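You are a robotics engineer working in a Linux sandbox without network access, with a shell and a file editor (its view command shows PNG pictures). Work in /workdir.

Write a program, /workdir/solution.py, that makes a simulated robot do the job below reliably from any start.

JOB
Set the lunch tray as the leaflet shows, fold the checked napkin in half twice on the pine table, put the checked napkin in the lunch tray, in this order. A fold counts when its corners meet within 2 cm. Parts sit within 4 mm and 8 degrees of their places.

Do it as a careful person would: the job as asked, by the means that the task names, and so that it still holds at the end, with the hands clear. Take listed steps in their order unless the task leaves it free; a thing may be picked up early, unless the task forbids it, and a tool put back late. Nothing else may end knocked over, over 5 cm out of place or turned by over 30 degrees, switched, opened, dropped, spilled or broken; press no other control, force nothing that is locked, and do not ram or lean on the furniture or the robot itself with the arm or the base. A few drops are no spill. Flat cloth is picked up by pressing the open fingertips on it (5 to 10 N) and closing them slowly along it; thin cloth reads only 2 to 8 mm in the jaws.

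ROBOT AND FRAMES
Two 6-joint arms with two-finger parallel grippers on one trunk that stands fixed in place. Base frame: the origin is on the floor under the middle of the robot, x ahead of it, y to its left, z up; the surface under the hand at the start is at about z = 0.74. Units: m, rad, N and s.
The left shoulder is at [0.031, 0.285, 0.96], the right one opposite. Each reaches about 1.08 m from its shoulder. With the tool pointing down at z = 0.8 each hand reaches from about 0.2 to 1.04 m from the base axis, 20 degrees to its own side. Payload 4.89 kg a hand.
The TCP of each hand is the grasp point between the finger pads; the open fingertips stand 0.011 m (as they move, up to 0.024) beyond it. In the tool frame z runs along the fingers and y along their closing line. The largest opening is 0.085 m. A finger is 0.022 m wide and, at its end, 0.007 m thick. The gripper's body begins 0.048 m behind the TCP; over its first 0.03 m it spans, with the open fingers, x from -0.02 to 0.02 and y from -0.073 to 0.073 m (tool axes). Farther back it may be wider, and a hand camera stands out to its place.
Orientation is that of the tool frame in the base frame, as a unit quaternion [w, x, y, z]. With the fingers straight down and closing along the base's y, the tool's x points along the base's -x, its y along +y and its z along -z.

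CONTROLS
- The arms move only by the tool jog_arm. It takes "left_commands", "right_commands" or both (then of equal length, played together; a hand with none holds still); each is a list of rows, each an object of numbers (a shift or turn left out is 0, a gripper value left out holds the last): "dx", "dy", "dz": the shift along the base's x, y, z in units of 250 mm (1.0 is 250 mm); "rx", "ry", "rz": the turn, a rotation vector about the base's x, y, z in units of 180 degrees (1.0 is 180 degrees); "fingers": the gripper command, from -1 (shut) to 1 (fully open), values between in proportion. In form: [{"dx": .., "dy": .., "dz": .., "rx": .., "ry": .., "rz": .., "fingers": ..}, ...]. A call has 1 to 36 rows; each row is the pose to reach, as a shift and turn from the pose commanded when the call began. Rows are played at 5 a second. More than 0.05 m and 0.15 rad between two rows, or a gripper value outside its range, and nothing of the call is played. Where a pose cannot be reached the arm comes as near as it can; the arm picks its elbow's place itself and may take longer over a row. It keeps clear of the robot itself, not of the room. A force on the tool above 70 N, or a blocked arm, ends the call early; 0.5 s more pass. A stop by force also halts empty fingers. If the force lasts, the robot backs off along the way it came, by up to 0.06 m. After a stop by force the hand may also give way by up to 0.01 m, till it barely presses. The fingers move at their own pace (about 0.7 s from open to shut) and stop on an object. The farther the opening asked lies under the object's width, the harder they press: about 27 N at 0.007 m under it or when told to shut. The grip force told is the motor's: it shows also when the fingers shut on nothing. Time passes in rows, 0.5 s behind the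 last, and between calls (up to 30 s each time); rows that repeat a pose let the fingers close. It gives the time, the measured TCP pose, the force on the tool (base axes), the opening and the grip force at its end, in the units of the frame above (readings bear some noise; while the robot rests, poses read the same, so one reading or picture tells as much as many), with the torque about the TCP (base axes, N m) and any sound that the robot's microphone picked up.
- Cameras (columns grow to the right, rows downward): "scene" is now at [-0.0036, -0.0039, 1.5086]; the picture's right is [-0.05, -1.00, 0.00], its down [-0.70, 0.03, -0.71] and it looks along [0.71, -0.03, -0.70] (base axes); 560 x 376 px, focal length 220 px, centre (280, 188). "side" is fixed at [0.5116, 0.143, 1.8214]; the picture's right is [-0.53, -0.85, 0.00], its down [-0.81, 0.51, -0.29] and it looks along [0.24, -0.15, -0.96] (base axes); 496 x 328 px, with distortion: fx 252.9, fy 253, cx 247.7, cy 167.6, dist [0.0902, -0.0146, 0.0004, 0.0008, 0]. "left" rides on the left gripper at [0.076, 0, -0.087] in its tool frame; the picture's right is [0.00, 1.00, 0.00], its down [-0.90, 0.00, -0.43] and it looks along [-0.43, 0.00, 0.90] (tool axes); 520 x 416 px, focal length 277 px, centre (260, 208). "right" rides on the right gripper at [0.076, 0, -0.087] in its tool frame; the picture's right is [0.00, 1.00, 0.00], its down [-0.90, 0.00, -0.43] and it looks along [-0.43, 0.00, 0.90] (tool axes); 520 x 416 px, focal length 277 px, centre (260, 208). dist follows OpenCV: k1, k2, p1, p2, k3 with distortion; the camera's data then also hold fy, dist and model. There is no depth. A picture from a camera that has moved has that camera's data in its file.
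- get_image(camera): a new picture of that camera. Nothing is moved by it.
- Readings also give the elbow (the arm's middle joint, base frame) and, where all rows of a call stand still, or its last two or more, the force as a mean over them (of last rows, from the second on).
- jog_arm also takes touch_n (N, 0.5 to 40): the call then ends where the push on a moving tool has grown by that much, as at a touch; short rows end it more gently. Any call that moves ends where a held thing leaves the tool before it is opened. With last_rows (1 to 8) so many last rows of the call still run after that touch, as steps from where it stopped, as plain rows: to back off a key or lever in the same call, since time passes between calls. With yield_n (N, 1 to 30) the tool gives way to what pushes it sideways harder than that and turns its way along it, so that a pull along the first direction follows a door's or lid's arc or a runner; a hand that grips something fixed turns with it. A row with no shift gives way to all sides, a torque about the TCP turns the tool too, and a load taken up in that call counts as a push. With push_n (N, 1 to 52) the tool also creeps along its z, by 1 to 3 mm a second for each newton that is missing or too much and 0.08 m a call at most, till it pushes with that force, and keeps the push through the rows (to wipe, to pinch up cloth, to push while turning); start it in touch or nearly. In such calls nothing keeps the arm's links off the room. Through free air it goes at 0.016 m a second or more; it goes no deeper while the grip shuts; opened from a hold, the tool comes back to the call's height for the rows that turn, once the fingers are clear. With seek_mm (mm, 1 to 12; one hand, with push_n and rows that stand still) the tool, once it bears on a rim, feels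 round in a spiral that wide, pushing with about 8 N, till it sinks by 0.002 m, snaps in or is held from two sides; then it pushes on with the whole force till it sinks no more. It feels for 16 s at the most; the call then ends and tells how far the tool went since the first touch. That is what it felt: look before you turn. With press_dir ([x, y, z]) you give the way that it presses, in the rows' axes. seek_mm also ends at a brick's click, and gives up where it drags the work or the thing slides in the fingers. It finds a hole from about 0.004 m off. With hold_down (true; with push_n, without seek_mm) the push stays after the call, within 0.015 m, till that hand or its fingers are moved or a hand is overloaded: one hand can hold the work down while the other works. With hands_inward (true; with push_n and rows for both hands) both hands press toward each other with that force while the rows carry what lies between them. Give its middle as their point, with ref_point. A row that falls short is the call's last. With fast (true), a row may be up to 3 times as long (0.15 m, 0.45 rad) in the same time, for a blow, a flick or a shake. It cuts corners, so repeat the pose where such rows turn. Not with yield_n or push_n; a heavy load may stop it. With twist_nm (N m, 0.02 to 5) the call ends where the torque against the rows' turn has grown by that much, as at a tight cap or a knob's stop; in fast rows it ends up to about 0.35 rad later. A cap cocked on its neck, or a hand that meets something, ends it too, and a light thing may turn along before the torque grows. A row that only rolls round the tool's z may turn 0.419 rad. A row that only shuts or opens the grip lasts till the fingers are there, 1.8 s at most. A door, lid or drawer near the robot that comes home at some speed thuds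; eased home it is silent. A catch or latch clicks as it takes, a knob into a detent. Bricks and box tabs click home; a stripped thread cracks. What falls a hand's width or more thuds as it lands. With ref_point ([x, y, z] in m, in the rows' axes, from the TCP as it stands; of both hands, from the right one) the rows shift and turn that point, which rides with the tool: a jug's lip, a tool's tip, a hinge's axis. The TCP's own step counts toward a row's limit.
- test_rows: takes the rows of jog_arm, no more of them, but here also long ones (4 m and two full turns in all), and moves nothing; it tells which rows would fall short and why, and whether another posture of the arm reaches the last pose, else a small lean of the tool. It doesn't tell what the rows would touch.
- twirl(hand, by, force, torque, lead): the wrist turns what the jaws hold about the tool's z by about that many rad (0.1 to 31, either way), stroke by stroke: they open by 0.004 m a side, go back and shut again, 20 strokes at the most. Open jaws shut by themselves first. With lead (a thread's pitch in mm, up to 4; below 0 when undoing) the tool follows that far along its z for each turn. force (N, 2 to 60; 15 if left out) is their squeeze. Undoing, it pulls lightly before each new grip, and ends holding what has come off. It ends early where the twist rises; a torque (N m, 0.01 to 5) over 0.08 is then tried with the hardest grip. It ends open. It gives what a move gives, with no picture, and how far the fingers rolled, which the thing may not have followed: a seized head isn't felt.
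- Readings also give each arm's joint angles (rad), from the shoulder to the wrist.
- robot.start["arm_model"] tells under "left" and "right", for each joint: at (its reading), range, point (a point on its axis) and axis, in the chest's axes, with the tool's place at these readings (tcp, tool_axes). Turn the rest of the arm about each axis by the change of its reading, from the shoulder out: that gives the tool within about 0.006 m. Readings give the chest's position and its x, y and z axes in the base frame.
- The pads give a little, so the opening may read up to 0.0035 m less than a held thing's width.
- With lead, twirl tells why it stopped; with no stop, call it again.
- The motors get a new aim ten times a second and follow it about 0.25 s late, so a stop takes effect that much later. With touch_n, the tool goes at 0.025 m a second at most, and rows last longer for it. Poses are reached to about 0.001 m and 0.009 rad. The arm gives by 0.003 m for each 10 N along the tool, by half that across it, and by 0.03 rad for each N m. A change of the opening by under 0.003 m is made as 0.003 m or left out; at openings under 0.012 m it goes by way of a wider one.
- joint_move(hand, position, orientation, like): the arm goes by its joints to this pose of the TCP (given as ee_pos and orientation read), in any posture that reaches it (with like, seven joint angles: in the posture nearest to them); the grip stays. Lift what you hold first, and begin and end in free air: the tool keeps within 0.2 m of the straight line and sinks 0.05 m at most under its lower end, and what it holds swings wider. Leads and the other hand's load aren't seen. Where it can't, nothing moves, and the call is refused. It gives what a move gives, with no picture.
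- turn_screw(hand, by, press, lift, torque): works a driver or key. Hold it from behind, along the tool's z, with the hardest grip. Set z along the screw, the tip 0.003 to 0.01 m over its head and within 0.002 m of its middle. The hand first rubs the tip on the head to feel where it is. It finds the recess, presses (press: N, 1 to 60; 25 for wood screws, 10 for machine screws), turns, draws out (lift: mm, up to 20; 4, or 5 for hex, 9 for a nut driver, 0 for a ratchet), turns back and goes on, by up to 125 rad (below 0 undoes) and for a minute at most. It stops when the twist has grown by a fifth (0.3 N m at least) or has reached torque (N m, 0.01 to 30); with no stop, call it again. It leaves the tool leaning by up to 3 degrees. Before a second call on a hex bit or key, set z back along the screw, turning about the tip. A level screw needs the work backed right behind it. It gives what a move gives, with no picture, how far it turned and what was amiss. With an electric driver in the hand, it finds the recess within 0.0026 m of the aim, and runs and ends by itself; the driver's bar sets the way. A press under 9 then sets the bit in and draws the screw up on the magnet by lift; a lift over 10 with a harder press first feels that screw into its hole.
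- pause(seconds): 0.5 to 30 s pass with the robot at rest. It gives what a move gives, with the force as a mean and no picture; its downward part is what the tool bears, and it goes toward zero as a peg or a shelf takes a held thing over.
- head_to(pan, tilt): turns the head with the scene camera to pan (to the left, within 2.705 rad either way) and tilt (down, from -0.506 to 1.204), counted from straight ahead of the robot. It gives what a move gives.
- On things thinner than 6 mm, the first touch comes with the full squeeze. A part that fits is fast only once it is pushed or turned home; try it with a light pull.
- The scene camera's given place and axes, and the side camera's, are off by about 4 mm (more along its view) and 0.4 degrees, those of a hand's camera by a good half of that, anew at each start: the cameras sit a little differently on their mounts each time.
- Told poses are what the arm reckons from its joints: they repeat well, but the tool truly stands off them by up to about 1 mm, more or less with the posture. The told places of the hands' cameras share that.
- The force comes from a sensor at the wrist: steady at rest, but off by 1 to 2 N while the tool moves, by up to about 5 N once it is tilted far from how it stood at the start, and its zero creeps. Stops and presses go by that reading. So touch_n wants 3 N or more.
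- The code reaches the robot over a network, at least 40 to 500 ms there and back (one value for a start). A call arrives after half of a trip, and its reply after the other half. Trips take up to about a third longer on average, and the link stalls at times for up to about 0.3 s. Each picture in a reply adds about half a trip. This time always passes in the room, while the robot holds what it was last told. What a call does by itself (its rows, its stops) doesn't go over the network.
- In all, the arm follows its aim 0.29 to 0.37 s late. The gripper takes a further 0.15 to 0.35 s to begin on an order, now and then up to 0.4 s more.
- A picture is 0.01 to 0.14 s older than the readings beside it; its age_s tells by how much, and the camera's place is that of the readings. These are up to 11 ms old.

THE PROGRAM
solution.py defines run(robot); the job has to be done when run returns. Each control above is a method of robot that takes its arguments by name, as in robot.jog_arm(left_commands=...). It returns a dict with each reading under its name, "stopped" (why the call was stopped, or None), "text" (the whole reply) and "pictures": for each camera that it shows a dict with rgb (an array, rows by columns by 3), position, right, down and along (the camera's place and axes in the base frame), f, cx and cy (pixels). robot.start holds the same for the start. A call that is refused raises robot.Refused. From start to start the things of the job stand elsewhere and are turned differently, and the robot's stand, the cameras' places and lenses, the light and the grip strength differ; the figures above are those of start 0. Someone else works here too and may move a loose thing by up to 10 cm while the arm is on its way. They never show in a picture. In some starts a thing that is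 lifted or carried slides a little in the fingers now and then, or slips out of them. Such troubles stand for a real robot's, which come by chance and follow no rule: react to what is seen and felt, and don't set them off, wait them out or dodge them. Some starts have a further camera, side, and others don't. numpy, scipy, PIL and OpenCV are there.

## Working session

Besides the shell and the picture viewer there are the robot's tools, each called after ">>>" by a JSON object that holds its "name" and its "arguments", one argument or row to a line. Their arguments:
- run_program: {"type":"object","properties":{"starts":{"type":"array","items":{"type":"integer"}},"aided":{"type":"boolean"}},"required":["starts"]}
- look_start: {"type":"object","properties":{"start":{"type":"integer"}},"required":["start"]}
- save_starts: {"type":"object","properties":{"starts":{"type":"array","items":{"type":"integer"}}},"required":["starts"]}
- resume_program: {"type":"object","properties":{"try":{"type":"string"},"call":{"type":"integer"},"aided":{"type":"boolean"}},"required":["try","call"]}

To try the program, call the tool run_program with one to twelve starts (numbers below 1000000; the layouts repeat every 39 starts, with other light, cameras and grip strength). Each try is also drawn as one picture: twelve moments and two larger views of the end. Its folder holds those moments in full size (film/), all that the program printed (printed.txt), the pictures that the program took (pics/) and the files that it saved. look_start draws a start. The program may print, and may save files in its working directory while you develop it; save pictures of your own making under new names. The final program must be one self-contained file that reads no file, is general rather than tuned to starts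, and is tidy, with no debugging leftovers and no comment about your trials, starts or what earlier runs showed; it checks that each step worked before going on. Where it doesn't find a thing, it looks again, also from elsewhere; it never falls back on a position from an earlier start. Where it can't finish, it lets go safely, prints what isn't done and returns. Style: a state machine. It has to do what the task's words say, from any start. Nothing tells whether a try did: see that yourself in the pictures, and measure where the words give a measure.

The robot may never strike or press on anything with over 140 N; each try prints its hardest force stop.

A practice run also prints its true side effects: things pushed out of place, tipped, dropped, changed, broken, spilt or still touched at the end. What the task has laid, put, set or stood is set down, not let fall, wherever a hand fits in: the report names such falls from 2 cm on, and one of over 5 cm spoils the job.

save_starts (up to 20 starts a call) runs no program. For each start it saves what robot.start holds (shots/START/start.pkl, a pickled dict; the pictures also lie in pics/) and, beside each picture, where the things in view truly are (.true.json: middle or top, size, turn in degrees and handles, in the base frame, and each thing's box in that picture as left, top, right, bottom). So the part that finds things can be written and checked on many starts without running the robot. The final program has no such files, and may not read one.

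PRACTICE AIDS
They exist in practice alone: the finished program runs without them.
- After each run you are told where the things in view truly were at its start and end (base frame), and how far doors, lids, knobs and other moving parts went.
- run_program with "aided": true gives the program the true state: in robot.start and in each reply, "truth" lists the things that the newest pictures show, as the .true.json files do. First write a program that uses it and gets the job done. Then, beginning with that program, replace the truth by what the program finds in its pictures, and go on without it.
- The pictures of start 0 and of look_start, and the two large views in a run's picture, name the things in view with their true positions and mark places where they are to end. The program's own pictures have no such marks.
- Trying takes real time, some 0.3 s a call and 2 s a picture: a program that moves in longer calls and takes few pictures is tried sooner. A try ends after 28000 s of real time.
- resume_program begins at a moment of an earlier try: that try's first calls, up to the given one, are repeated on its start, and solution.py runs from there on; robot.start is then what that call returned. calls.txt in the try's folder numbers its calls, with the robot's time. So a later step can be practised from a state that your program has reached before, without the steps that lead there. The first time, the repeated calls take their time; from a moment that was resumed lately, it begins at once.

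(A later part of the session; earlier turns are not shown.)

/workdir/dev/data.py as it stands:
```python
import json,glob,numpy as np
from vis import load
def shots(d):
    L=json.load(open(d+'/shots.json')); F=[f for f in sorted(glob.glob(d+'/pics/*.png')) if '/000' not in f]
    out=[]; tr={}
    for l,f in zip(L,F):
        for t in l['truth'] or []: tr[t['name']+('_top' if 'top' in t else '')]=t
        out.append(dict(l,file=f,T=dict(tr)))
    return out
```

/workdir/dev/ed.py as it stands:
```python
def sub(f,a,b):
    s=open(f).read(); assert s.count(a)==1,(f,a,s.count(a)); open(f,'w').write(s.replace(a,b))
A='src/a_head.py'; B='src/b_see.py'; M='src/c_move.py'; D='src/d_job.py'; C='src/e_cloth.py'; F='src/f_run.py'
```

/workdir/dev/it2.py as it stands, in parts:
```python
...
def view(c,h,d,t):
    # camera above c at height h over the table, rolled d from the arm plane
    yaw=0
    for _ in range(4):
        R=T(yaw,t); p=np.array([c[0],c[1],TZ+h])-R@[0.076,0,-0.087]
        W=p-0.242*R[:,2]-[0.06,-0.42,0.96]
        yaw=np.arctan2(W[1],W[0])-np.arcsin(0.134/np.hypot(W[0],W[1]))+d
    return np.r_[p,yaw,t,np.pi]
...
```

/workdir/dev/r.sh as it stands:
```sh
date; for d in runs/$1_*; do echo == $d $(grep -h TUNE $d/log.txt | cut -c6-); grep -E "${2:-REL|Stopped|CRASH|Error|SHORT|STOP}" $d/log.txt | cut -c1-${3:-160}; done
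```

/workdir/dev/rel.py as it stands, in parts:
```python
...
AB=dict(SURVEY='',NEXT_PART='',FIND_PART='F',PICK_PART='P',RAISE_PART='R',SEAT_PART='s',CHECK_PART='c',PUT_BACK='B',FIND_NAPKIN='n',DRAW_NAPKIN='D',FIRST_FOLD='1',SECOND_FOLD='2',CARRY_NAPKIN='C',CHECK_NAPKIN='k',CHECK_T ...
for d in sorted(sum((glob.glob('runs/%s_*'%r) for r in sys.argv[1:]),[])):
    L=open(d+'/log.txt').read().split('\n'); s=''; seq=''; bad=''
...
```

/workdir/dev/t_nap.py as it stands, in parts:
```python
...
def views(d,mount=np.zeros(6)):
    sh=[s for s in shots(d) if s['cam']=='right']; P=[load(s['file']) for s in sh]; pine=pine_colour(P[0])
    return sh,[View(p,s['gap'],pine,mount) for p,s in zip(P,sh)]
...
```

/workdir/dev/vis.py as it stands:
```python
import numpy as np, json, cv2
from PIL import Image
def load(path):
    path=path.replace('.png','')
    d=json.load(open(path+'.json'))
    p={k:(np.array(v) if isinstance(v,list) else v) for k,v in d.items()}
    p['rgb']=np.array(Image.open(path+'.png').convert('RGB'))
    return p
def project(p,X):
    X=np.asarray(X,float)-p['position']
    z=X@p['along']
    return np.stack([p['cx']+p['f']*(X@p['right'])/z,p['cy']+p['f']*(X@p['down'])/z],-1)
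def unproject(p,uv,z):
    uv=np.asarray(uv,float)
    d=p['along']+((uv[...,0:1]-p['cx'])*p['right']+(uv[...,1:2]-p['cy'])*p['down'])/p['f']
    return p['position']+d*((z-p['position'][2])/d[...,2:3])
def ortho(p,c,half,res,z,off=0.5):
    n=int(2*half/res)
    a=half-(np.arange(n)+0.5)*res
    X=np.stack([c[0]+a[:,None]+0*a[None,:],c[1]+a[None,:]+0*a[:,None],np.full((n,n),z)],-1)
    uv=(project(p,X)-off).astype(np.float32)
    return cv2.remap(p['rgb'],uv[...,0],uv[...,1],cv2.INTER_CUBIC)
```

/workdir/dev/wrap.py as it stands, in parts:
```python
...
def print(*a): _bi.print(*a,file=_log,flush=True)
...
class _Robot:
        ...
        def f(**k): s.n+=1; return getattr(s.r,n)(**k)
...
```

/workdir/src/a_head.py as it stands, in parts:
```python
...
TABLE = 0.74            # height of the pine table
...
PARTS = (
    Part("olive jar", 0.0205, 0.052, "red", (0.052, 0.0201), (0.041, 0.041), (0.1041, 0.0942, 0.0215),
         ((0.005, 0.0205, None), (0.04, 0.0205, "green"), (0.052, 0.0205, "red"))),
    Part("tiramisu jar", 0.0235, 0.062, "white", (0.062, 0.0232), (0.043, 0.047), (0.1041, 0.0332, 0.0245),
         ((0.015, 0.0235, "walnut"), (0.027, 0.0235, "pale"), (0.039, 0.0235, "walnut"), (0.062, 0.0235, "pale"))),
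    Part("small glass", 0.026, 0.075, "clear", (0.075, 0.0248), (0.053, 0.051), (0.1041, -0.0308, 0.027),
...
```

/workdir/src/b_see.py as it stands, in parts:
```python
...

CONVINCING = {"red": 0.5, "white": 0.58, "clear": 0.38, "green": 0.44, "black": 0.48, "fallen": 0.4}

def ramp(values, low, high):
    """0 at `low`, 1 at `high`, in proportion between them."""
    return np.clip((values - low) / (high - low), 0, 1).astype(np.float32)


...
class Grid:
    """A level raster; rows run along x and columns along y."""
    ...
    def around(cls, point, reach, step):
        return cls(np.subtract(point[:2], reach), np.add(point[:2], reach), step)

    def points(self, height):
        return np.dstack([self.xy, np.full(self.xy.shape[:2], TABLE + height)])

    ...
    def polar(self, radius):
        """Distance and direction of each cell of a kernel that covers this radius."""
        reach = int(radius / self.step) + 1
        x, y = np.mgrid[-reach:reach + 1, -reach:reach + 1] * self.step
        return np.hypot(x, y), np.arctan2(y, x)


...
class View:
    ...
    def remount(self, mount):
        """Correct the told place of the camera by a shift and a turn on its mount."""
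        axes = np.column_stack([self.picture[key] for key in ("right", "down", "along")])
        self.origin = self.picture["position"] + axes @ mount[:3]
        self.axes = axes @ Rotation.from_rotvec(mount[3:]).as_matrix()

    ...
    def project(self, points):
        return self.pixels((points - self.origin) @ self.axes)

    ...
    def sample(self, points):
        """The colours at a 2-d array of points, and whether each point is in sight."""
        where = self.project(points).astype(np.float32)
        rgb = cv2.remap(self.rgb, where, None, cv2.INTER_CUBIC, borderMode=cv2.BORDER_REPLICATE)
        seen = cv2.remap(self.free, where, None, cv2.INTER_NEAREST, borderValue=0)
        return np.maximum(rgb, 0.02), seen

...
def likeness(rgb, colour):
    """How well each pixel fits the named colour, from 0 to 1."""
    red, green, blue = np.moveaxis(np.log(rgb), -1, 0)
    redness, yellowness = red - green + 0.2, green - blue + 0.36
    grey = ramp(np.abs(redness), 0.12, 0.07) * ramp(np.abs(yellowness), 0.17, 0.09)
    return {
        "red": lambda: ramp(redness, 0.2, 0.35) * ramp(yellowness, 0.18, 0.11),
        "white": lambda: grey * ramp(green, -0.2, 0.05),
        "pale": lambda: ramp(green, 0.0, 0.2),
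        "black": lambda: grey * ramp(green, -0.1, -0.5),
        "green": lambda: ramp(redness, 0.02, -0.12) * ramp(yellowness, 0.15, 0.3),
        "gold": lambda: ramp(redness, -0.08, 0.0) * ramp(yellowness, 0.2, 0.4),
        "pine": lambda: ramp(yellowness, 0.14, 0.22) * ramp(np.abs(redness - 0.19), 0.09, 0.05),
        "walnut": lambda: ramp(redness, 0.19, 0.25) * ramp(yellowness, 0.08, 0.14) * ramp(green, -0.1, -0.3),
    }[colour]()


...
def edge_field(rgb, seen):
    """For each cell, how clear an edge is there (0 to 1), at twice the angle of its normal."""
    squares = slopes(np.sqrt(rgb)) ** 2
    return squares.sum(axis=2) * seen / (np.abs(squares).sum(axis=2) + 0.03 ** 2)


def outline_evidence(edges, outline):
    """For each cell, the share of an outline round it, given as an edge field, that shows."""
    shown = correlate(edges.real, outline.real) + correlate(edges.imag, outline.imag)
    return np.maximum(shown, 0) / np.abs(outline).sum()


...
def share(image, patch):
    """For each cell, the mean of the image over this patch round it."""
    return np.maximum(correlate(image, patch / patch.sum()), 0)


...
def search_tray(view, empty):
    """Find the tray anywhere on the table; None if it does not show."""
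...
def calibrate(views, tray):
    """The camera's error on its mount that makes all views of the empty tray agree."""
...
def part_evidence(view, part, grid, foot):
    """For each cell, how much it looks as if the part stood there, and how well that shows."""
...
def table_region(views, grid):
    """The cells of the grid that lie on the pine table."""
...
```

```bash
cd /workdir && python3 dev/rel.py 048; sh dev/r.sh 048 "DROPPED|LANDED|search_fallen|RAISE|Stopped|CRASH|SHORT|STOP [^t]" 200 | cut -c1-200; tail -60 runs/048_start1/log.txt | cut -c1-220
```

```text
048_0   PFRPsc PFPsc PFRPsc PFRPsc PFRPsc PFRPsc T 
048_1   PFPsc PFRPsc PFRPsc PFRPFPFPFPFPFPFPFPFPFPFPF
      !! Stopped: the step PICK_PART keeps failing.  Not done: stand the lemonade bottle in its pocket; stand the salt cellar in its pocket; stand the pepper pot in its pocket; fo
048_6   PFPsc PFRPsc PFRPsc PFRPsc PFRPsc PFRPsc T 
048_8   PFPsc PFPsc PFRPsc PFRPsc PFRPsc PFRPsc T 
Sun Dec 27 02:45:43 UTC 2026
== runs/048_start0 {}
DROPPED olive jar [-0.151 -0.035]
LANDED olive jar [0.702, -0.278, 0.761] 90 -90.0 [-0.1917 -0.0336]
    search_fallen [ 0.6986 -0.2775  0.74  ] 3.1416
    search_fallen [ 0.7006 -0.2775  0.74  ] 3.1416
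STATE RAISE_PART olive jar
  #31 t76 r18 [0.6818, -0.5472, 0.7714] F[-0.9, -2.6, 2.6] g0.0409 {'touch_n': 4} STOP stopped in row 12 (right hand): the force on the tool changed by as much as was asked; the
  #44 t103 r24 [0.9926, -0.1535, 0.7979] F[-0.2, -0.9, 2.0] g0.0409 {'touch_n': 4} STOP stopped in row 23 (right hand): the force on the tool changed by as much as was asked; the
DROPPED tiramisu jar [-0.039  -0.1244]
LANDED tiramisu jar [0.858, -0.365, 0.799] 0 -54.0 [-0.0348 -0.1204]
    search_fallen None
  #69 t149 r24 [0.9957, -0.2164, 0.7998] F[0.0, -0.5, 1.7] g0.0468 {'touch_n': 4} STOP stopped in row 23 (right hand): the force on the tool changed by as much as was asked; the
DROPPED small glass [-0.015  -0.1395]
LANDED small glass [0.795, -0.434, 0.766] 90 164.0 [-0.0981 -0.1895]
    search_fallen [ 0.7543 -0.4242  0.74  ] 4.3633
    search_fallen [ 0.7543 -0.4262  0.74  ] 4.3633
STATE RAISE_PART small glass
  #93 t204 r18 [0.682, -0.55, 0.7871] F[-0.7, -2.9, 3.9] g0.0521 {'touch_n': 4} STOP stopped in row 9 (right hand): the force on the tool changed by as much as was asked; the 
  #106 t232 r24 [0.996, -0.2805, 0.81] F[-0.4, -0.6, 1.9] g0.0504 {'touch_n': 4} STOP stopped in row 23 (right hand): the force on the tool changed by as much as was asked; the
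DROPPED lemonade bottle [ 0.0405 -0.1362]
LANDED lemonade bottle [0.939, -0.469, 0.764] 90 0.0 [ 0.0459 -0.2242]
    search_fallen [ 0.9379 -0.469   0.74  ] 4.7124
    search_fallen [ 0.9379 -0.469   0.74  ] 4.7124
STATE RAISE_PART lemonade bottle
  #130 t290 r18 [0.6811, -0.5477, 0.7949] F[-0.5, -2.5, 2.8] g0.0476 {'touch_n': 4} STOP stopped in row 12 (right hand): the force on the tool changed by as much as was asked; the
  #143 t316 r24 [0.9919, -0.3383, 0.8731] F[-0.3, -1.3, -0.3] g0.0277 {'touch_n': 4} STOP stopped in row 23 (right hand): the force on the tool changed by as much as was asked; the
DROPPED salt cellar [-0.1487  0.0349]
LANDED salt cellar [0.726, -0.192, 0.755] 91 87.0 [-0.1679  0.0517]
    search_fallen [ 0.7251 -0.1909  0.74  ] 3.0543
    search_fallen [ 0.7251 -0.1909  0.74  ] 3.0543
STATE RAISE_PART salt cellar
  #166 t368 r18 [0.6803, -0.544, 0.7744] F[-0.8, -2.3, 2.5] g0.0297 {'touch_n': 4} STOP stopped in row 11 (right hand): the force on the tool changed by as much as was asked; the
  #179 t393 r24 [0.8944, -0.3486, 0.7975] F[-0.5, -0.6, 1.9] g0.0297 {'touch_n': 4} STOP stopped in row 23 (right hand): the force on the tool changed by as much as was asked; the
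DROPPED pepper pot [-0.1532 -0.1242]
LANDED pepper pot [0.715, -0.343, 0.754] 92 -100.0 [-0.1785 -0.099 ]
    search_fallen [ 0.7143 -0.3423  0.74  ] 2.9671
    search_fallen [ 0.7143 -0.3423  0.74  ] 3.0543
STATE RAISE_PART pepper pot
  #202 t445 r18 [0.6813, -0.5444, 0.7733] F[-0.9, -2.4, 2.5] g0.0291 {'touch_n': 4} STOP stopped in row 12 (right hand): the force on the tool changed by as much as was asked; the
  #215 t470 r24 [0.8134, -0.3491, 0.7981] F[-0.4, -0.7, 1.8] g0.0297 {'touch_n': 4} STOP stopped in row 23 (right hand): the force on the tool changed by as much as was asked; the
== runs/048_start1 {}
DROPPED olive jar [-0.1359  0.03  ]
LANDED olive jar [0.61, -0.011, 0.79] 0 -60.0 [-0.1339  0.0341]
    search_fallen None
  #33 t71 r24 [0.8455, 0.0457, 0.799] F[0.3, 1.3, 0.6] g0.0407 {'touch_n': 4} STOP stopped in row 23 (right hand): the force on the tool changed by as much as was asked; the
DROPPED tiramisu jar [-0.1497  0.0755]
LANDED tiramisu jar [0.542, 0.032, 0.764] 90 -90.0 [-0.2029  0.0763]
    search_fallen [0.5412 0.033  0.74  ] 3.1416
    search_fallen [0.5392 0.033  0.74  ] 3.1416
STATE RAISE_PART tiramisu jar
  #62 t126 r18 [0.5336, -0.3012, 0.7808] F[-0.5, 2.5, 0.0] g0.0468 {'touch_n': 4} STOP stopped in row 9 (right hand): the force on the tool changed by as much as was asked; the 
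  #75 t155 r24 [0.8467, -0.0186, 0.8009] F[0.4, 0.6, 0.4] g0.0468 {'touch_n': 4} STOP stopped in row 23 (right hand): the force on the tool changed by as much as was asked; the
DROPPED small glass [ 0.088  -0.1455]
LANDED small glass [0.832, -0.256, 0.766] 90 180.0 [ 0.0889 -0.2107]
    search_fallen [ 0.8314 -0.2588  0.74  ] 4.7124
    search_fallen [ 0.8314 -0.2588  0.74  ] 4.7124
STATE RAISE_PART small glass
  #103 t215 r18 [0.5346, -0.3271, 0.7842] F[-0.1, 2.8, 0.0] g0.0518 {'touch_n': 4} STOP stopped in row 11 (right hand): the force on the tool changed by as much as was asked; the
  #116 t245 r24 [0.846, -0.082, 0.8109] F[0.3, 1.0, 1.1] g0.0515 {'touch_n': 4} STOP stopped in row 23 (right hand): the force on the tool changed by as much as was asked; the
DROPPED lemonade bottle [-0.0107 -0.1432]
LANDED lemonade bottle [0.738, -0.269, 0.764] 90 -180.0 [-0.0053 -0.2247]
    search_fallen [ 0.7371 -0.2695  0.74  ] 4.7124
    search_fallen [ 0.7371 -0.2695  0.74  ] 4.7124
STATE RAISE_PART lemonade bottle
  #142 t308 r18 [0.5355, -0.3513, 0.795] F[-0.1, 2.7, -3.2] g0.0475 {'touch_n': 4} STOP stopped in row 12 (right hand): the force on the tool changed by as much as was asked; the
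    search_fallen None
    search_fallen None
    search_fallen None
    search_fallen None
    search_fallen None
    search_fallen None
    search_fallen None
    search_fallen None
    search_fallen None
    search_fallen None
    search_fallen None
Stopped: the step PICK_PART keeps failing.  Not done: stand the lemonade bottle in its pocket; stand the salt cellar in its pocket; stand the pepper pot in its pocket; fold the napkin twice; put the n
== runs/048_start6 {}
DROPPED olive jar [-0.1374 -0.0117]
LANDED olive jar [0.76, -0.253, 0.79] 0 -112.0 [-0.1342 -0.0083]
    search_fallen None
  #33 t67 r24 [0.9931, -0.152, 0.7977] F[-0.9, 0.8, 1.1] g0.0409 {'touch_n': 4} STOP stopped in row 23 (right hand): the force on the tool changed by as much as was asked; the
DROPPED tiramisu jar [-0.151   0.0889]
LANDED tiramisu jar [0.695, -0.151, 0.764] 90 -90.0 [-0.1986  0.0925]
    search_fallen [ 0.6946 -0.1507  0.74  ] 3.1416
    search_fallen [ 0.6926 -0.1507  0.74  ] 3.1416
STATE RAISE_PART tiramisu jar
  #56 t118 r18 [0.6828, -0.1995, 0.7789] F[-1.9, 0.0, 0.3] g0.0467 {'touch_n': 4} STOP stopped in row 10 (right hand): the force on the tool changed by as much as was asked; the
  #69 t144 r24 [0.9956, -0.2171, 0.7997] F[-0.3, -0.1, 0.3] g0.0467 {'touch_n': 4} STOP stopped in row 23 (right hand): the force on the tool changed by as much as was asked; the
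DROPPED small glass [-0.1539 -0.1208]
LANDED small glass [0.657, -0.361, 0.766] 91 -90.0 [-0.2362 -0.1173]
    search_fallen [ 0.6594 -0.3607  0.74  ] 3.1416
    search_fallen [ 0.6594 -0.3607  0.74  ] 3.1416
STATE RAISE_PART small glass
  #92 t196 r18 [0.6828, -0.2967, 0.7815] F[-1.8, 0.1, 1.5] g0.0505 {'touch_n': 4} STOP stopped in row 12 (right hand): the force on the tool changed by as much as was asked; the
  #105 t221 r24 [0.9963, -0.2812, 0.8102] F[0.0, -0.6, 0.8] g0.0516 {'touch_n': 4} STOP stopped in row 23 (right hand): the force on the tool changed by as much as was asked; the
DROPPED lemonade bottle [ 0.0643 -0.1376]
LANDED lemonade bottle [0.963, -0.468, 0.764] 90 -180.0 [ 0.0699 -0.2235]
    search_fallen [ 0.9636 -0.4661  0.74  ] 4.7124
    search_fallen [ 0.9616 -0.4661  0.74  ] 4.7124
STATE RAISE_PART lemonade bottle
  #129 t278 r18 [0.682, -0.3226, 0.7942] F[-2.2, 0.1, 1.7] g0.0476 {'touch_n': 4} STOP stopped in row 12 (right hand): the force on the tool changed by as much as was asked; the
  #142 t303 r24 [0.9938, -0.3392, 0.8734] F[-1.3, 0.3, -1.0] g0.0281 {'touch_n': 4} STOP stopped in row 23 (right hand): the force on the tool changed by as much as was asked; the
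DROPPED salt cellar [-0.0473 -0.1331]
LANDED salt cellar [0.846, -0.406, 0.754] 92 176.0 [-0.0481 -0.1619]
    search_fallen [ 0.8468 -0.4073  0.74  ] 4.6251
    search_fallen [ 0.8448 -0.4073  0.74  ] 4.6251
STATE RAISE_PART salt cellar
  #166 t357 r18 [0.6823, -0.3218, 0.7748] F[-2.8, -0.4, 1.1] g0.0293 {'touch_n': 4} STOP stopped in row 11 (right hand): the force on the tool changed by as much as was asked; the
  #179 t378 r24 [0.8956, -0.3493, 0.8184] F[-1.2, 0.1, 0.0] g0.0296 {'touch_n': 4} STOP stopped in row 9 (right hand): the force on the tool changed by as much as was asked; the 
  #182 t382 r19 [0.8967, -0.3502, 0.8199] F[-0.7, -0.2, 1.2] g0.0296 {'touch_n': 4} STOP stopped in row 5 (right hand): the force on the tool changed by as much as was asked; the 
  #185 t386 r20 [0.8956, -0.3484, 0.8186] F[-2.4, -0.1, 0.1] g0.0296 {'touch_n': 4} STOP stopped in row 5 (right hand): the force on the tool changed by as much as was asked; the 
  #188 t390 r19 [0.8955, -0.3482, 0.8185] F[-2.3, 0.5, 1.9] g0.0296 {'touch_n': 4} STOP stopped in row 5 (right hand): the force on the tool changed by as much as was asked; the 
  #191 t396 r19 [0.8941, -0.3501, 0.798] F[-0.7, 0.1, 1.1] g0.0296 {'touch_n': 4} STOP stopped in row 18 (right hand): the force on the tool changed by as much as was asked; the
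DROPPED pepper pot [-0.1504 -0.1308]
LANDED pepper pot [0.72, -0.373, 0.755] 91 -67.0 [-0.1737 -0.1291]
    search_fallen [ 0.7193 -0.3728  0.74  ] 3.5779
    search_fallen [ 0.7193 -0.3728  0.74  ] 3.5779
STATE RAISE_PART pepper pot
  #214 t448 r18 [0.6818, -0.5443, 0.7741] F[-2.9, -0.2, 1.4] g0.0293 {'touch_n': 4} STOP stopped in row 11 (right hand): the force on the tool changed by as much as was asked; the
  #227 t473 r24 [0.8132, -0.3492, 0.7975] F[-0.7, 0.4, 1.3] g0.0293 {'touch_n': 4} STOP stopped in row 23 (right hand): the force on the tool changed by as much as was asked; the
== runs/048_start8 {}
DROPPED olive jar [ 0.0185 -0.1238]
LANDED olive jar [0.865, -0.166, 0.794] 0 132.0 [ 0.0208 -0.1204]
    search_fallen None
  #33 t63 r24 [0.9433, 0.0448, 0.7975] F[0.2, 0.5, 2.2] g0.0407 {'touch_n': 4} STOP stopped in row 23 (right hand): the force on the tool changed by as much as was asked; the
DROPPED tiramisu jar [-0.1352  0.0283]
LANDED tiramisu jar [0.711, -0.011, 0.795] 0 -82.0 [-0.1323  0.0332]
    search_fallen None
  #58 t106 r24 [0.9462, -0.0174, 0.8005] F[0.1, 0.4, 1.2] g0.0467 {'touch_n': 4} STOP stopped in row 23 (right hand): the force on the tool changed by as much as was asked; the
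DROPPED small glass [-0.0367 -0.1454]
LANDED small glass [0.809, -0.254, 0.766] 90 -180.0 [-0.0338 -0.2091]
    search_fallen [ 0.8084 -0.2562  0.74  ] 4.6251
    search_fallen [ 0.8084 -0.2542  0.74  ] 4.6251
STATE RAISE_PART small glass
  #82 t161 r18 [0.6347, -0.0025, 0.784] F[-1.3, 1.1, 3.1] g0.0509 {'touch_n': 4} STOP stopped in row 11 (right hand): the force on the tool changed by as much as was asked; the
  #95 t186 r24 [0.9469, -0.0805, 0.8101] F[-0.4, 0.3, 1.2] g0.0513 {'touch_n': 4} STOP stopped in row 23 (right hand): the force on the tool changed by as much as was asked; the
DROPPED lemonade bottle [ 0.0242 -0.1376]
LANDED lemonade bottle [0.873, -0.269, 0.764] 90 0.0 [ 0.0303 -0.2242]
    search_fallen [ 0.8734 -0.2684  0.74  ] 4.7124
    search_fallen [ 0.8734 -0.2684  0.74  ] 4.7124
STATE RAISE_PART lemonade bottle
  #119 t243 r18 [0.6326, -0.3474, 0.7938] F[-1.4, 1.2, 1.9] g0.0475 {'touch_n': 4} STOP stopped in row 12 (right hand): the force on the tool changed by as much as was asked; the
  #132 t267 r24 [0.943, -0.1404, 0.8731] F[0.3, 0.5, -1.5] g0.0285 {'touch_n': 4} STOP stopped in row 23 (right hand): the force on the tool changed by as much as was asked; the
DROPPED salt cellar [-0.03   -0.1358]
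LANDED salt cellar [0.856, -0.204, 0.755] 89 -178.0 [ 0.0124 -0.159 ]
    search_fallen [ 0.8557 -0.2046  0.74  ] 4.7997
    search_fallen [ 0.8557 -0.2046  0.74  ] 4.7997
STATE RAISE_PART salt cellar
  #156 t322 r18 [0.6328, -0.348, 0.7738] F[-1.1, 0.4, 2.7] g0.0296 {'touch_n': 4} STOP stopped in row 12 (right hand): the force on the tool changed by as much as was asked; the
  #169 t346 r24 [0.8444, -0.1519, 0.7982] F[0.0, 0.8, 1.3] g0.0289 {'touch_n': 4} STOP stopped in row 23 (right hand): the force on the tool changed by as much as was asked; the
DROPPED pepper pot [-0.1539 -0.1282]
LANDED pepper pot [0.661, -0.192, 0.754] 92 94.0 [-0.1825 -0.1471]
    search_fallen [ 0.6616 -0.1912  0.74  ] 3.1416
    search_fallen [ 0.6596 -0.1912  0.74  ] 3.1416
STATE RAISE_PART pepper pot
  #192 t395 r18 [0.6325, -0.3485, 0.7755] F[-1.0, 0.4, 2.5] g0.0293 {'touch_n': 4} STOP stopped in row 11 (right hand): the force on the tool changed by as much as was asked; the
  #205 t418 r24 [0.7642, -0.151, 0.7978] F[1.1, 0.1, 1.5] g0.0296 {'touch_n': 4} STOP stopped in row 23 (right hand): the force on the tool changed by as much as was asked; the
    search_fallen None
    search_part [ 0.542 -0.344  0.74 ]
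STATE PICK_PART lemonade bottle
  #165 t353 r6 [0.5365, -0.3447, 0.9162] F[-0.4, 1.1, 0.1] g0.0529  
  #166 picture right
    search_part None
STATE FIND_PART lemonade bottle
  #167 t355 r6 [0.4509, -0.3464, 1.0285] F[0.1, 1.5, -0.6] g0.0850  
  #168 picture right
    search_fallen None
    search_part [ 0.542 -0.344  0.74 ]
STATE PICK_PART lemonade bottle
  #169 t360 r6 [0.5361, -0.3451, 0.9171] F[-0.2, 0.8, 0.0] g0.0529  
  #170 picture right
    search_part None
STATE FIND_PART lemonade bottle
  #171 t363 r6 [0.4508, -0.3469, 1.0281] F[0.1, 1.4, -0.6] g0.0850  
  #172 picture right
    search_fallen None
    search_part [ 0.542 -0.344  0.74 ]
STATE PICK_PART lemonade bottle
  #173 t368 r6 [0.5366, -0.345, 0.9164] F[-0.1, 1.5, 0.3] g0.0529  
  #174 picture right
    search_part None
STATE FIND_PART lemonade bottle
  #175 t370 r6 [0.4512, -0.3467, 1.0286] F[0.2, 1.5, -1.1] g0.0850  
  #176 picture right
    search_fallen None
    search_part [ 0.542 -0.344  0.74 ]
STATE PICK_PART lemonade bottle
  #177 t375 r6 [0.5365, -0.3445, 0.9167] F[-0.4, 1.8, 0.0] g0.0529  
  #178 picture right
    search_part None
STATE FIND_PART lemonade bottle
  #179 t377 r6 [0.4514, -0.3465, 1.0282] F[0.5, 1.6, -0.8] g0.0850  
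  #180 picture right
    search_fallen None
    search_part [ 0.542 -0.344  0.74 ]
STATE PICK_PART lemonade bottle
  #181 t382 r6 [0.5365, -0.3447, 0.9163] F[-0.5, 1.3, -0.2] g0.0529  
  #182 picture right
    search_part None
STATE FIND_PART lemonade bottle
  #183 t384 r6 [0.451, -0.3468, 1.0281] F[0.1, 1.1, -0.9] g0.0850  
  #184 picture right
    search_fallen None
    search_part [ 0.542 -0.344  0.74 ]
STATE PICK_PART lemonade bottle
  #185 t389 r6 [0.536, -0.3452, 0.9171] F[0.1, 1.2, 0.0] g0.0529  
  #186 picture right
    search_part None
STATE FIND_PART lemonade bottle
  #187 t391 r6 [0.4506, -0.3466, 1.0284] F[0.3, 1.2, -0.8] g0.0850  
  #188 picture right
    search_fallen None
    search_part [ 0.542 -0.344  0.74 ]
Stopped: the step PICK_PART keeps failing.  Not done: stand the lemonade bottle in its pocket; stand the salt cellar in its pocket; stand the pepper pot in its pocket; fold the napkin twice; put the napkin in the tray.
  #189 t395 l1 [0.45, 0.5194, 1.0804] F[-0.6, 0.1, 0.7] g0.0853  
  #190 t396 r1 [0.4507, -0.3466, 1.0283] F[0.2, 1.4, -0.4] g0.0850  
END
```

```bash
cd /workdir && ls runs/048_start1/pics | tail -30 | head -8; sed -n '/RAISE_PART lemonade/,+24p' runs/048_start1/log.txt | cut -c1-200; cat dev/mont.py; cat dev/t_ly5.py | head -40
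```

```text
192_right.json
192_right.png
194_right.json
194_right.png
196_right.json
196_right.png
198_right.json
198_right.png
STATE RAISE_PART lemonade bottle
  #136 t285 r36 [0.7349, -0.2544, 0.9254] F[0.3, 0.3, 0.0] g0.0684  
  #137 t287 r5 [0.7372, -0.2555, 0.8248] F[0.1, 0.7, 0.6] g0.0684  
  #138 t290 r8 [0.7376, -0.2555, 0.7748] F[0.8, 0.4, 0.6] g0.0684 {'touch_n': 6} 
  #139 t293 r3 [0.7376, -0.2555, 0.7749] F[0.7, 0.4, 0.7] g0.0475  
  #140 t301 r36 [0.5803, -0.3301, 0.9499] F[1.2, 0.6, -3.2] g0.0475  
  #141 t305 r14 [0.5353, -0.3512, 0.81] F[-0.5, 2.8, -3.1] g0.0475  
  #142 t308 r18 [0.5355, -0.3513, 0.795] F[-0.1, 2.7, -3.2] g0.0475 {'touch_n': 4} STOP stopped in row 12 (right hand): the force on the tool changed by as much as was asked; the
  #143 t310 r3 [0.5355, -0.3513, 0.7952] F[-0.2, 2.6, -0.3] g0.0572  
  #144 t312 r5 [0.5349, -0.352, 0.8466] F[-0.5, 2.5, -0.8] g0.0572  
STATE PICK_PART lemonade bottle
  #145 t315 r14 [0.5373, -0.3449, 0.9166] F[-0.5, 1.2, 0.4] g0.0533  
  #146 picture right
    search_part None
STATE FIND_PART lemonade bottle
  #147 t318 r6 [0.4523, -0.3468, 1.0285] F[0.3, 1.5, -0.6] g0.0853  
  #148 picture right
    search_fallen None
    search_part [ 0.542 -0.344  0.74 ]
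STATE PICK_PART lemonade bottle
  #149 t323 r6 [0.5363, -0.3445, 0.9169] F[0.0, 1.7, 0.1] g0.0529  
  #150 picture right
    search_part None
STATE FIND_PART lemonade bottle
  #151 t325 r6 [0.4509, -0.3466, 1.0284] F[0.2, 1.4, -0.4] g0.0853  
import sys
from PIL import Image
def mont(files,out,cols=3,scale=1.0,crop=None):
    ims=[Image.open(f).convert('RGB') for f in files]
    if crop: ims=[i.crop(crop) for i in ims]
    w=int(max(i.size[0] for i in ims)*scale); h=int(max(i.size[1] for i in ims)*scale)
    W=Image.new('RGB',(w*min(cols,len(ims)),h*((len(ims)+cols-1)//cols)))
    for k,i in enumerate(ims):
        W.paste(i.resize((int(i.size[0]*scale),int(i.size[1]*scale)),Image.BICUBIC),((k%cols)*w,(k//cols)*h))
    W.save(out)
if __name__=='__main__':
    mont(sys.argv[4:],sys.argv[1],int(sys.argv[2]),float(sys.argv[3]))
import sys,time; sys.path.insert(0,'dev')
from t_nap import *
src=open('src/b_see.py').read(); a=src.index('def search_fallen'); b=src.index('def measure_part')
exec(src[a:b].replace('return found','return found,best'))
part=PARTS[2]
for d in ('runs/046_start0','runs/046_start1','runs/046_start8'):
    sh,V=views(d); T=search_tray(V[0],PARTS); m,T=calibrate(V[:5],T)
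    for s,v in zip(sh,V):
        if not s['tag'].startswith('FIND_PART small'): continue
        v.remount(m); c=np.array(s['T'][part.name]['centre']); t0=time.time()
        g=Grid.around(v.origin,0.22,0.002); f,bb=search_fallen(v,part,g,T,table_region([v],g))
        print(d[-6:],s['n'],'h%.1f'%(v.origin[2]-TABLE),f and ((f[0]-c)*1000,np.degrees(f[1]).round()),'%.2f %.1fs'%(bb,time.time()-t0))
```

```bash
cd /workdir && ls runs/048_start1/pics | grep png | tr '\n' ' '; python3 dev/mont.py tmp/m.png 2 1.3 runs/048_start1/pics/19[24]_right.png; sed -n 1,25p dev/t_nap.py
```

```text
000_left.png 000_right.png 000_scene.png 000_side.png 003_right.png 006_right.png 009_right.png 011_right.png 014_right.png 017_right.png 019_right.png 026_right.png 028_right.png 031_right.png 033_right.png 037_right.png 040_right.png 046_right.png 049_right.png 051_right.png 058_right.png 060_right.png 063_right.png 083_right.png 086_right.png 090_right.png 092_right.png 098_right.png 100_right.png 103_right.png 109_right.png 111_right.png 113_right.png 132_right.png 134_right.png 138_right.png 140_right.png 146_right.png 148_right.png 150_right.png 156_right.png 158_right.png 160_right.png 176_right.png 179_right.png 181_right.png 183_right.png 185_right.png 187_right.png 190_right.png 192_right.png 194_right.png 196_right.png 198_right.png 200_right.png 203_right.png 205_right.png 207_right.png 209_right.png 211_right.png 213_right.png 216_right.png 218_right.png 220_right.png 222_right.png import sys,glob,time; sys.path.insert(0,'dev')
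exec(open('src/a_head.py').read()+open('src/b_see.py').read())
from data import *
from PIL import Image
np.set_printoptions(precision=1,suppress=True,linewidth=200)
def views(d,mount=np.zeros(6)):
    sh=[s for s in shots(d) if s['cam']=='right']; P=[load(s['file']) for s in sh]; pine=pine_colour(P[0])
    return sh,[View(p,s['gap'],pine,mount) for p,s in zip(P,sh)]
def draw(v,o):
    im=v.picture['rgb'].copy()
    if o is not None: cv2.polylines(im,[v.project(o+0.002*Z).round().astype(np.int32)],True,(0,255,255))
    return im
if __name__=='__main__':
    for d in sorted(glob.glob('runs/022_*')):
        sh,V=views(d); T=search_tray(V[0],PARTS); m,T=calibrate(V[:5],T)
        print(d[-4:],'%.1f'%(1000*(near_edge(V[:5])-sh[3]['T']['pine table_top']['top'][0]+0.355)),(T.centre-np.array(sh[3]['T']['pine table_top']['top'])+[0.098,0.225,0])*1000)
    ims=[]
    for d in sorted(glob.glob('runs/020_*')):
        sh,V=views(d); t=time.time(); o=napkin_outline(V[1]); S=Sheet(o); print((S.corners-sh[1]['T']['checked napkin']['own_corners'])[:,:2].ravel()*1000,S.length,S.width,S.filled,time.time()-t); ims.append(draw(V[1],o))
    Image.fromarray(np.hstack(ims)).save('tmp/a.png')
```

View /workdir/tmp/m.png

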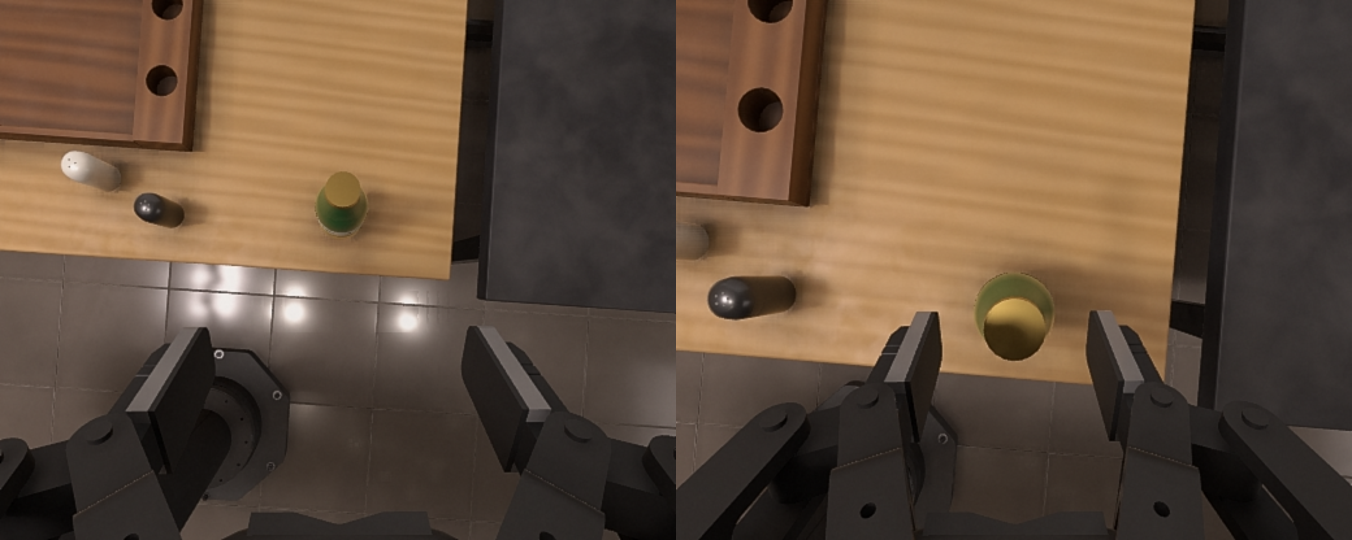

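```bash
cd /workdir && cat > dev/t_bot.py <<'EOF'
import sys,time; sys.path.insert(0,'dev')
from t_nap import *
np.set_printoptions(precision=2)
part=PARTS[3]
def terms(view,foot):
    grid=Grid.around(foot,0.04,0.0015)
    height,radius=part.rim
    rgb,seen=view.sample(grid.points(height))
    distance,angle=grid.polar(radius+0.008)
    ring,disc=np.exp(-0.5*((distance-radius)/0.0012)**2),distance<0.8*radius
    in_sight=share(seen,ring)
    rim=outline_evidence(edge_field(rgb,seen),ring*np.exp(2j*angle))/np.maximum(in_sight,0.6)
    cap=share(likeness(rgb,'gold')*seen,disc)
    rgb,seen=view.sample(grid.points(0.08))
    gr=share(likeness(rgb,'green')*seen,distance<0.021)
    i=np.unravel_index(np.argmax(rim*cap),rim.shape)
    return rim[i],cap[i],gr[i],rgb,i
for d in sys.argv[1:]:
    sh,V=views(d); 
    for s,v in zip(sh,V):
        if s['tag'].startswith('PICK_PART lemon') and 'lemonade bottle' in s['T']:
            c=np.array(s['T'][part.name]['centre'])
            if abs(c[2]-0.809)>0.002: continue
            r,cp,g,rgb,i=terms(v,c)
            print(d[5:],s['n'],'h%.2f rim %.2f cap %.2f green %.2f'%(v.origin[2]-TABLE,r,cp,g))
            if len(sys.argv)==2 and s['n']==150:
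                L=np.log(rgb); print(np.stack([L[...,0]-L[...,1]+0.2,L[...,1]-L[...,2]+0.36,L[...,1]],-1)[i[0]-18:i[0]+18:2,i[1]])
EOF
python3 dev/t_bot.py runs/048_start1; python3 dev/t_bot.py runs/043_* runs/048_start[068] | awk '{print}' | sort -k10 -n | head -20
```

```text
048_start1 121 h0.29 rim 0.77 cap 1.00 green 0.15
048_start1 123 h0.24 rim 0.66 cap 0.95 green 0.20
048_start1 146 h0.29 rim 0.74 cap 1.00 green 0.07
048_start1 150 h0.29 rim 0.75 cap 1.00 green 0.08
[[ 0.18  0.32 -0.35]
 [ 0.23  0.79 -1.3 ]
 [ 0.22  0.79 -1.24]
 [ 0.23  0.86 -1.24]
 [ 0.25  0.8  -1.21]
 [ 0.23  0.79 -1.16]
 [ 0.23  0.8  -1.09]
 [ 0.2   0.63 -0.6 ]
 [ 0.16  0.59 -0.19]
 [ 0.15  0.58  0.02]
 [ 0.15  0.56  0.1 ]
 [ 0.15  0.56  0.1 ]
 [ 0.23  0.68 -0.28]
 [-0.02  0.56 -0.5 ]
 [-0.03  0.56 -0.49]
 [-0.02  0.57 -0.5 ]
 [ 0.02  0.57 -0.45]
 [ 0.18  0.45 -0.44]]
048_start1 154 h0.29 rim 0.73 cap 1.00 green 0.07
048_start1 158 h0.29 rim 0.74 cap 1.00 green 0.07
048_start1 162 h0.29 rim 0.75 cap 1.00 green 0.07
048_start1 166 h0.29 rim 0.74 cap 1.00 green 0.07
048_start1 170 h0.29 rim 0.75 cap 1.00 green 0.07
048_start1 174 h0.29 rim 0.75 cap 1.00 green 0.07
048_start1 178 h0.29 rim 0.75 cap 1.00 green 0.08
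048_start1 182 h0.29 rim 0.74 cap 1.00 green 0.08
048_start1 186 h0.29 rim 0.74 cap 1.00 green 0.07
043_start2016 55 h0.29 rim 0.82 cap 1.00 green 0.37
043_start2016 57 h0.24 rim 0.66 cap 0.99 green 0.30
043_start2017 55 h0.29 rim 0.79 cap 1.00 green 0.30
043_start2017 57 h0.24 rim 0.66 cap 1.00 green 0.35
043_start2018 55 h0.29 rim 0.77 cap 1.00 green 0.14
043_start2018 57 h0.24 rim 0.69 cap 0.86 green 0.20
043_start2019 55 h0.29 rim 0.78 cap 1.00 green 0.18
043_start2019 57 h0.24 rim 0.63 cap 1.00 green 0.16
043_start2021 64 h0.29 rim 0.67 cap 1.00 green 0.33
043_start2021 66 h0.24 rim 0.74 cap 0.85 green 0.31
043_start2022 57 h0.29 rim 0.80 cap 1.00 green 0.16
043_start2022 59 h0.24 rim 0.65 cap 1.00 green 0.16
043_start2023 59 h0.29 rim 0.77 cap 1.00 green 0.24
043_start2023 61 h0.24 rim 0.71 cap 1.00 green 0.25
043_start2024 55 h0.29 rim 0.81 cap 1.00 green 0.28
043_start2024 57 h0.24 rim 0.63 cap 1.00 green 0.24
043_start2025 59 h0.29 rim 0.81 cap 1.00 green 0.25
043_start2025 61 h0.24 rim 0.69 cap 0.96 green 0.28
043_start2026 55 h0.29 rim 0.83 cap 1.00 green 0.25
043_start2026 57 h0.24 rim 0.67 cap 0.99 green 0.26
```

```bash
cd /workdir && ls dev; ls runs | cut -d_ -f1 | uniq -c | tr '\n' ' '; cat dev/data.py
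```

```text
base0.py
base1.py
cl.py
cl2.py
clothonly.py
data.py
drop.py
ed.py
exp10.py
exp11.py
exp12.py
exp13.py
exp14.py
exp15.py
exp16.py
exp17.py
exp18.py
exp19.py
exp2.py
exp20.py
exp21.py
exp22.py
exp3.py
exp4.py
exp5.py
exp6.py
exp7.py
exp8.py
exp9.py
flat.py
ids.py
it1.py
it2.py
kin.py
mont.py
pinch.py
r.sh
rel.py
res.sh
resume.py
show.py
t_bot.py
t_carry.py
t_edge.py
t_geo.py
t_inp.py
t_ly0.py
t_ly1.py
t_ly2.py
t_ly3.py
t_ly4.py
t_ly5.py
t_meas.py
t_nap.py
t_part.py
t_reach.py
t_sheet.py
t_slide.py
t_still.py
t_tray.py
top.py
vis.py
wrap.py
      1 002       1 004       1 005       4 006       6 007       5 008       5 009       4 010       6 011       1 012       4 013       1 014       6 015       5 016       2 017       6 018       5 019       3 020      12 021       8 022       8 023       6 024       6 025       6 026       8 027       2 028       6 029       1 030       1 031       1 032       1 033       4 034      12 035       1 036       4 037       1 038       1 039       1 040       6 041       4 042      12 043       6 044       8 045       4 046       1 047       4 048 import json,glob,numpy as np
from vis import load
def shots(d):
    L=json.load(open(d+'/shots.json')); F=[f for f in sorted(glob.glob(d+'/pics/*.png')) if '/000' not in f]
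    out=[]; tr={}
    for l,f in zip(L,F):
        for t in l['truth'] or []: tr[t['name']+('_top' if 'top' in t else '')]=t
        out.append(dict(l,file=f,T=dict(tr)))
    return out
```

```bash
cd /workdir && cat > dev/t_mar.py <<'EOF'
"""margins of search_part in all hover views and surveys: true score and best false score"""
import sys,time,pickle; sys.path.insert(0,'dev')
from t_nap import *
from multiprocessing import Pool
def scores(V,part,grid,T,allowed,c):
    ground=T.ground(grid.xy,part); S=np.zeros(ground.shape)
    for level in np.unique(ground):
        ev=[part_evidence(v,part,grid,level) for v in V]
        S+=(ground==level)*sum(a*b for a,b in ev)/(sum(b for a,b in ev)+0.2)
    S=S*allowed; near=np.linalg.norm(grid.xy-c[:2],axis=2)<0.012
    return S[near].max(initial=0),S[~near].max()
def one(d):
    out=[]
    try: sh,V=views(d)
    except Exception as e: return out
    if len(sh)<6 or not sh[4]['tag'].startswith('SURVEY'): return out
    T=search_tray(V[0],PARTS)
    if T is None: return out
    m,T=calibrate(V[:5],T)
    g=Grid((0.4,-0.72),(1.2,0.45),0.002); al=table_region(V[:5],g)
    for part in PARTS:
        if WHICH and part.name[:3] not in WHICH: continue
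        c=np.array(sh[4]['T'][part.name]['centre'])
        out.append((d,'survey',part.name,*scores(V[:5],part,g,T,al,c)))
        for s,v in zip(sh,V):
            if s['tag']=='PICK_PART '+part.name and v.origin[2]-TABLE>part.height+0.125 and s['T'][part.name]['tilt']<5:
                v.remount(m); c=np.array(s['T'][part.name]['centre'])
                out.append((d,'hover',part.name,*scores([v],part,Grid.around(c,0.13,0.0015),T,True,c)))
    return out
WHICH=sys.argv[1].split(',') if sys.argv[1]!='all' else None
if __name__=='__main__':
    cv2.setNumThreads(1)
    D=sorted(sum((glob.glob('runs/%s_*'%r) for r in sys.argv[2:]),[]))
    R=sum(Pool(2).map(one,D,1),[])
    for part in PARTS:
        for kind in ('survey','hover'):
            r=[x for x in R if x[1]==kind and x[2]==part.name]
            if r:
                t=sorted(r,key=lambda x:x[3]); f=sorted(r,key=lambda x:-x[4])
                print(part.name,kind,len(r),'thr',CONVINCING[part.colour],'true',['%.2f %s'%(x[3],x[0][5:].replace('start','')) for x in t[:4]],'false',['%.2f %s'%(x[4],x[0][5:].replace('start','')) for x in f[:3]])
EOF
time python3 dev/t_mar.py lem 021 035 043 045 046 048
python3 - <<'EOF'
import sys; sys.path.insert(0,'dev')
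from ed import *
sub(B,'"green": lambda: ramp(redness, 0.02, -0.12) * ramp(yellowness, 0.15, 0.3),','"green": lambda: ramp(redness, 0.08, -0.03) * ramp(yellowness, 0.15, 0.3),')
EOF
time python3 dev/t_mar.py lem 021 035 043 045 046 048
```

```text
lemonade bottle survey 40 thr 0.44 true ['0.36 035_2009', '0.52 048_6', '0.52 046_6', '0.52 045_6'] false ['0.37 035_2015', '0.35 043_2018', '0.34 043_2024']
lemonade bottle hover 54 thr 0.44 true ['0.00 035_2009', '0.29 048_1', '0.30 048_1', '0.30 048_1'] false ['0.40 035_2010', '0.39 035_2007', '0.37 035_2006']
lemonade bottle survey 40 thr 0.44 true ['0.36 035_2009', '0.52 048_6', '0.52 046_6', '0.52 045_6'] false ['0.38 035_2015', '0.35 043_2018', '0.35 045_7']
lemonade bottle hover 54 thr 0.44 true ['0.00 035_2009', '0.65 045_8', '0.65 045_7', '0.66 045_8'] false ['0.46 048_1', '0.44 043_2018', '0.41 048_1']
real	0m57.513s
user	1m44.640s
sys	0m5.882s

real	1m0.358s
user	1m53.473s
sys	0m3.560s
```

```bash
cd /workdir && sed -i 's/"green": 0.44/"green": 0.48/' src/b_see.py && time python3 dev/t_mar.py all 021 035 043 045 046 048
```

```text
olive jar survey 40 thr 0.5 true ['0.76 035_2014', '0.77 045_9', '0.78 048_0', '0.78 046_0'] false ['0.48 045_13', '0.39 035_2009', '0.38 035_2010']
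olive jar hover 67 thr 0.5 true ['0.00 043_2023', '0.04 043_2025', '0.57 035_2014', '0.58 035_2012'] false ['0.38 043_2022', '0.36 043_2018', '0.36 035_2004']
tiramisu jar survey 40 thr 0.58 true ['0.85 035_2011', '0.86 045_13', '0.87 043_2016', '0.87 035_2009'] false ['0.58 043_2026', '0.57 035_2010', '0.55 035_2011']
tiramisu jar hover 71 thr 0.58 true ['0.46 045_10', '0.50 046_1', '0.53 046_8', '0.61 046_1'] false ['0.45 045_13', '0.45 043_2025', '0.43 043_2022']
small glass survey 40 thr 0.38 true ['0.47 043_2025', '0.47 045_13', '0.48 035_2009', '0.48 035_2005'] false ['0.29 045_9', '0.27 043_2023', '0.27 043_2022']
small glass hover 42 thr 0.38 true ['0.51 043_2023', '0.51 043_2027', '0.51 035_2008', '0.52 035_2013'] false ['0.24 046_1', '0.24 043_2023', '0.23 045_11']
lemonade bottle survey 40 thr 0.48 true ['0.36 035_2009', '0.52 048_6', '0.52 046_6', '0.52 045_6'] false ['0.38 035_2015', '0.35 043_2018', '0.35 045_7']
lemonade bottle hover 54 thr 0.48 true ['0.00 035_2009', '0.65 045_8', '0.65 045_7', '0.66 045_8'] false ['0.46 048_1', '0.44 043_2018', '0.41 048_1']
salt cellar survey 40 thr 0.58 true ['0.66 045_9', '0.72 045_13', '0.77 035_2011', '0.80 043_2016'] false ['0.50 035_2014', '0.49 035_2013', '0.49 046_1']
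salt cellar hover 57 thr 0.58 true ['0.21 035_2012', '0.47 035_2008', '0.53 035_2009', '0.60 035_2009'] false ['0.58 035_2008', '0.51 045_6', '0.48 045_9']
pepper pot survey 40 thr 0.48 true ['0.55 035_2010', '0.56 035_2005', '0.58 045_13', '0.59 043_2016'] false ['0.45 035_2010', '0.44 043_2027', '0.44 035_2011']
pepper pot hover 36 thr 0.48 true ['0.58 045_13', '0.63 043_2027', '0.64 035_2015', '0.64 043_2024'] false ['0.40 035_2009', '0.37 043_2022', '0.35 043_2025']
real	4m5.201s
user	7m18.768s
sys	0m19.061s
```

```bash
cd /workdir && cat > dev/t_mar2.py <<'EOF'
import sys; sys.argv=[sys.argv[0],'all']; sys.path.insert(0,'dev')
from t_mar import *
ims=[]
for d,k in (('035_start2012',4),('035_start2008',4),('035_start2009',4),('045_start10',1),('046_start1',1),('046_start8',1),('043_start2023',0),('043_start2025',0),('035_start2009',3)):
    d='runs/'+d; part=PARTS[k]; sh,V=views(d); T=search_tray(V[0],PARTS); m,T=calibrate(V[:5],T)
    best=None
    for s,v in zip(sh,V):
        if s['tag']=='PICK_PART '+part.name and v.origin[2]-TABLE>part.height+0.125 and s['T'][part.name]['tilt']<5:
            v.remount(m); c=np.array(s['T'][part.name]['centre']); sc=scores([v],part,Grid.around(c,0.13,0.0015),T,True,c)
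            if best is None or sc[0]<best[0][0]: best=(sc,v,c,s['n'])
    sc,v,c,n=best; im=v.picture['rgb'].copy(); p=v.project(c+part.height/2*Z).astype(int); cv2.drawMarker(im,tuple(map(int,p)),(0,255,255),markerSize=8)
    cv2.putText(im,'%s #%d %.2f %.2f'%(d[5:],n,*sc),(5,20),0,0.6,(255,255,0),2); ims.append(im)
Image.fromarray(np.vstack([np.hstack(ims[i:i+3]) for i in (0,3,6)])).save('tmp/m.png')
EOF
python3 dev/t_mar2.py
```

```text
(no output)
```

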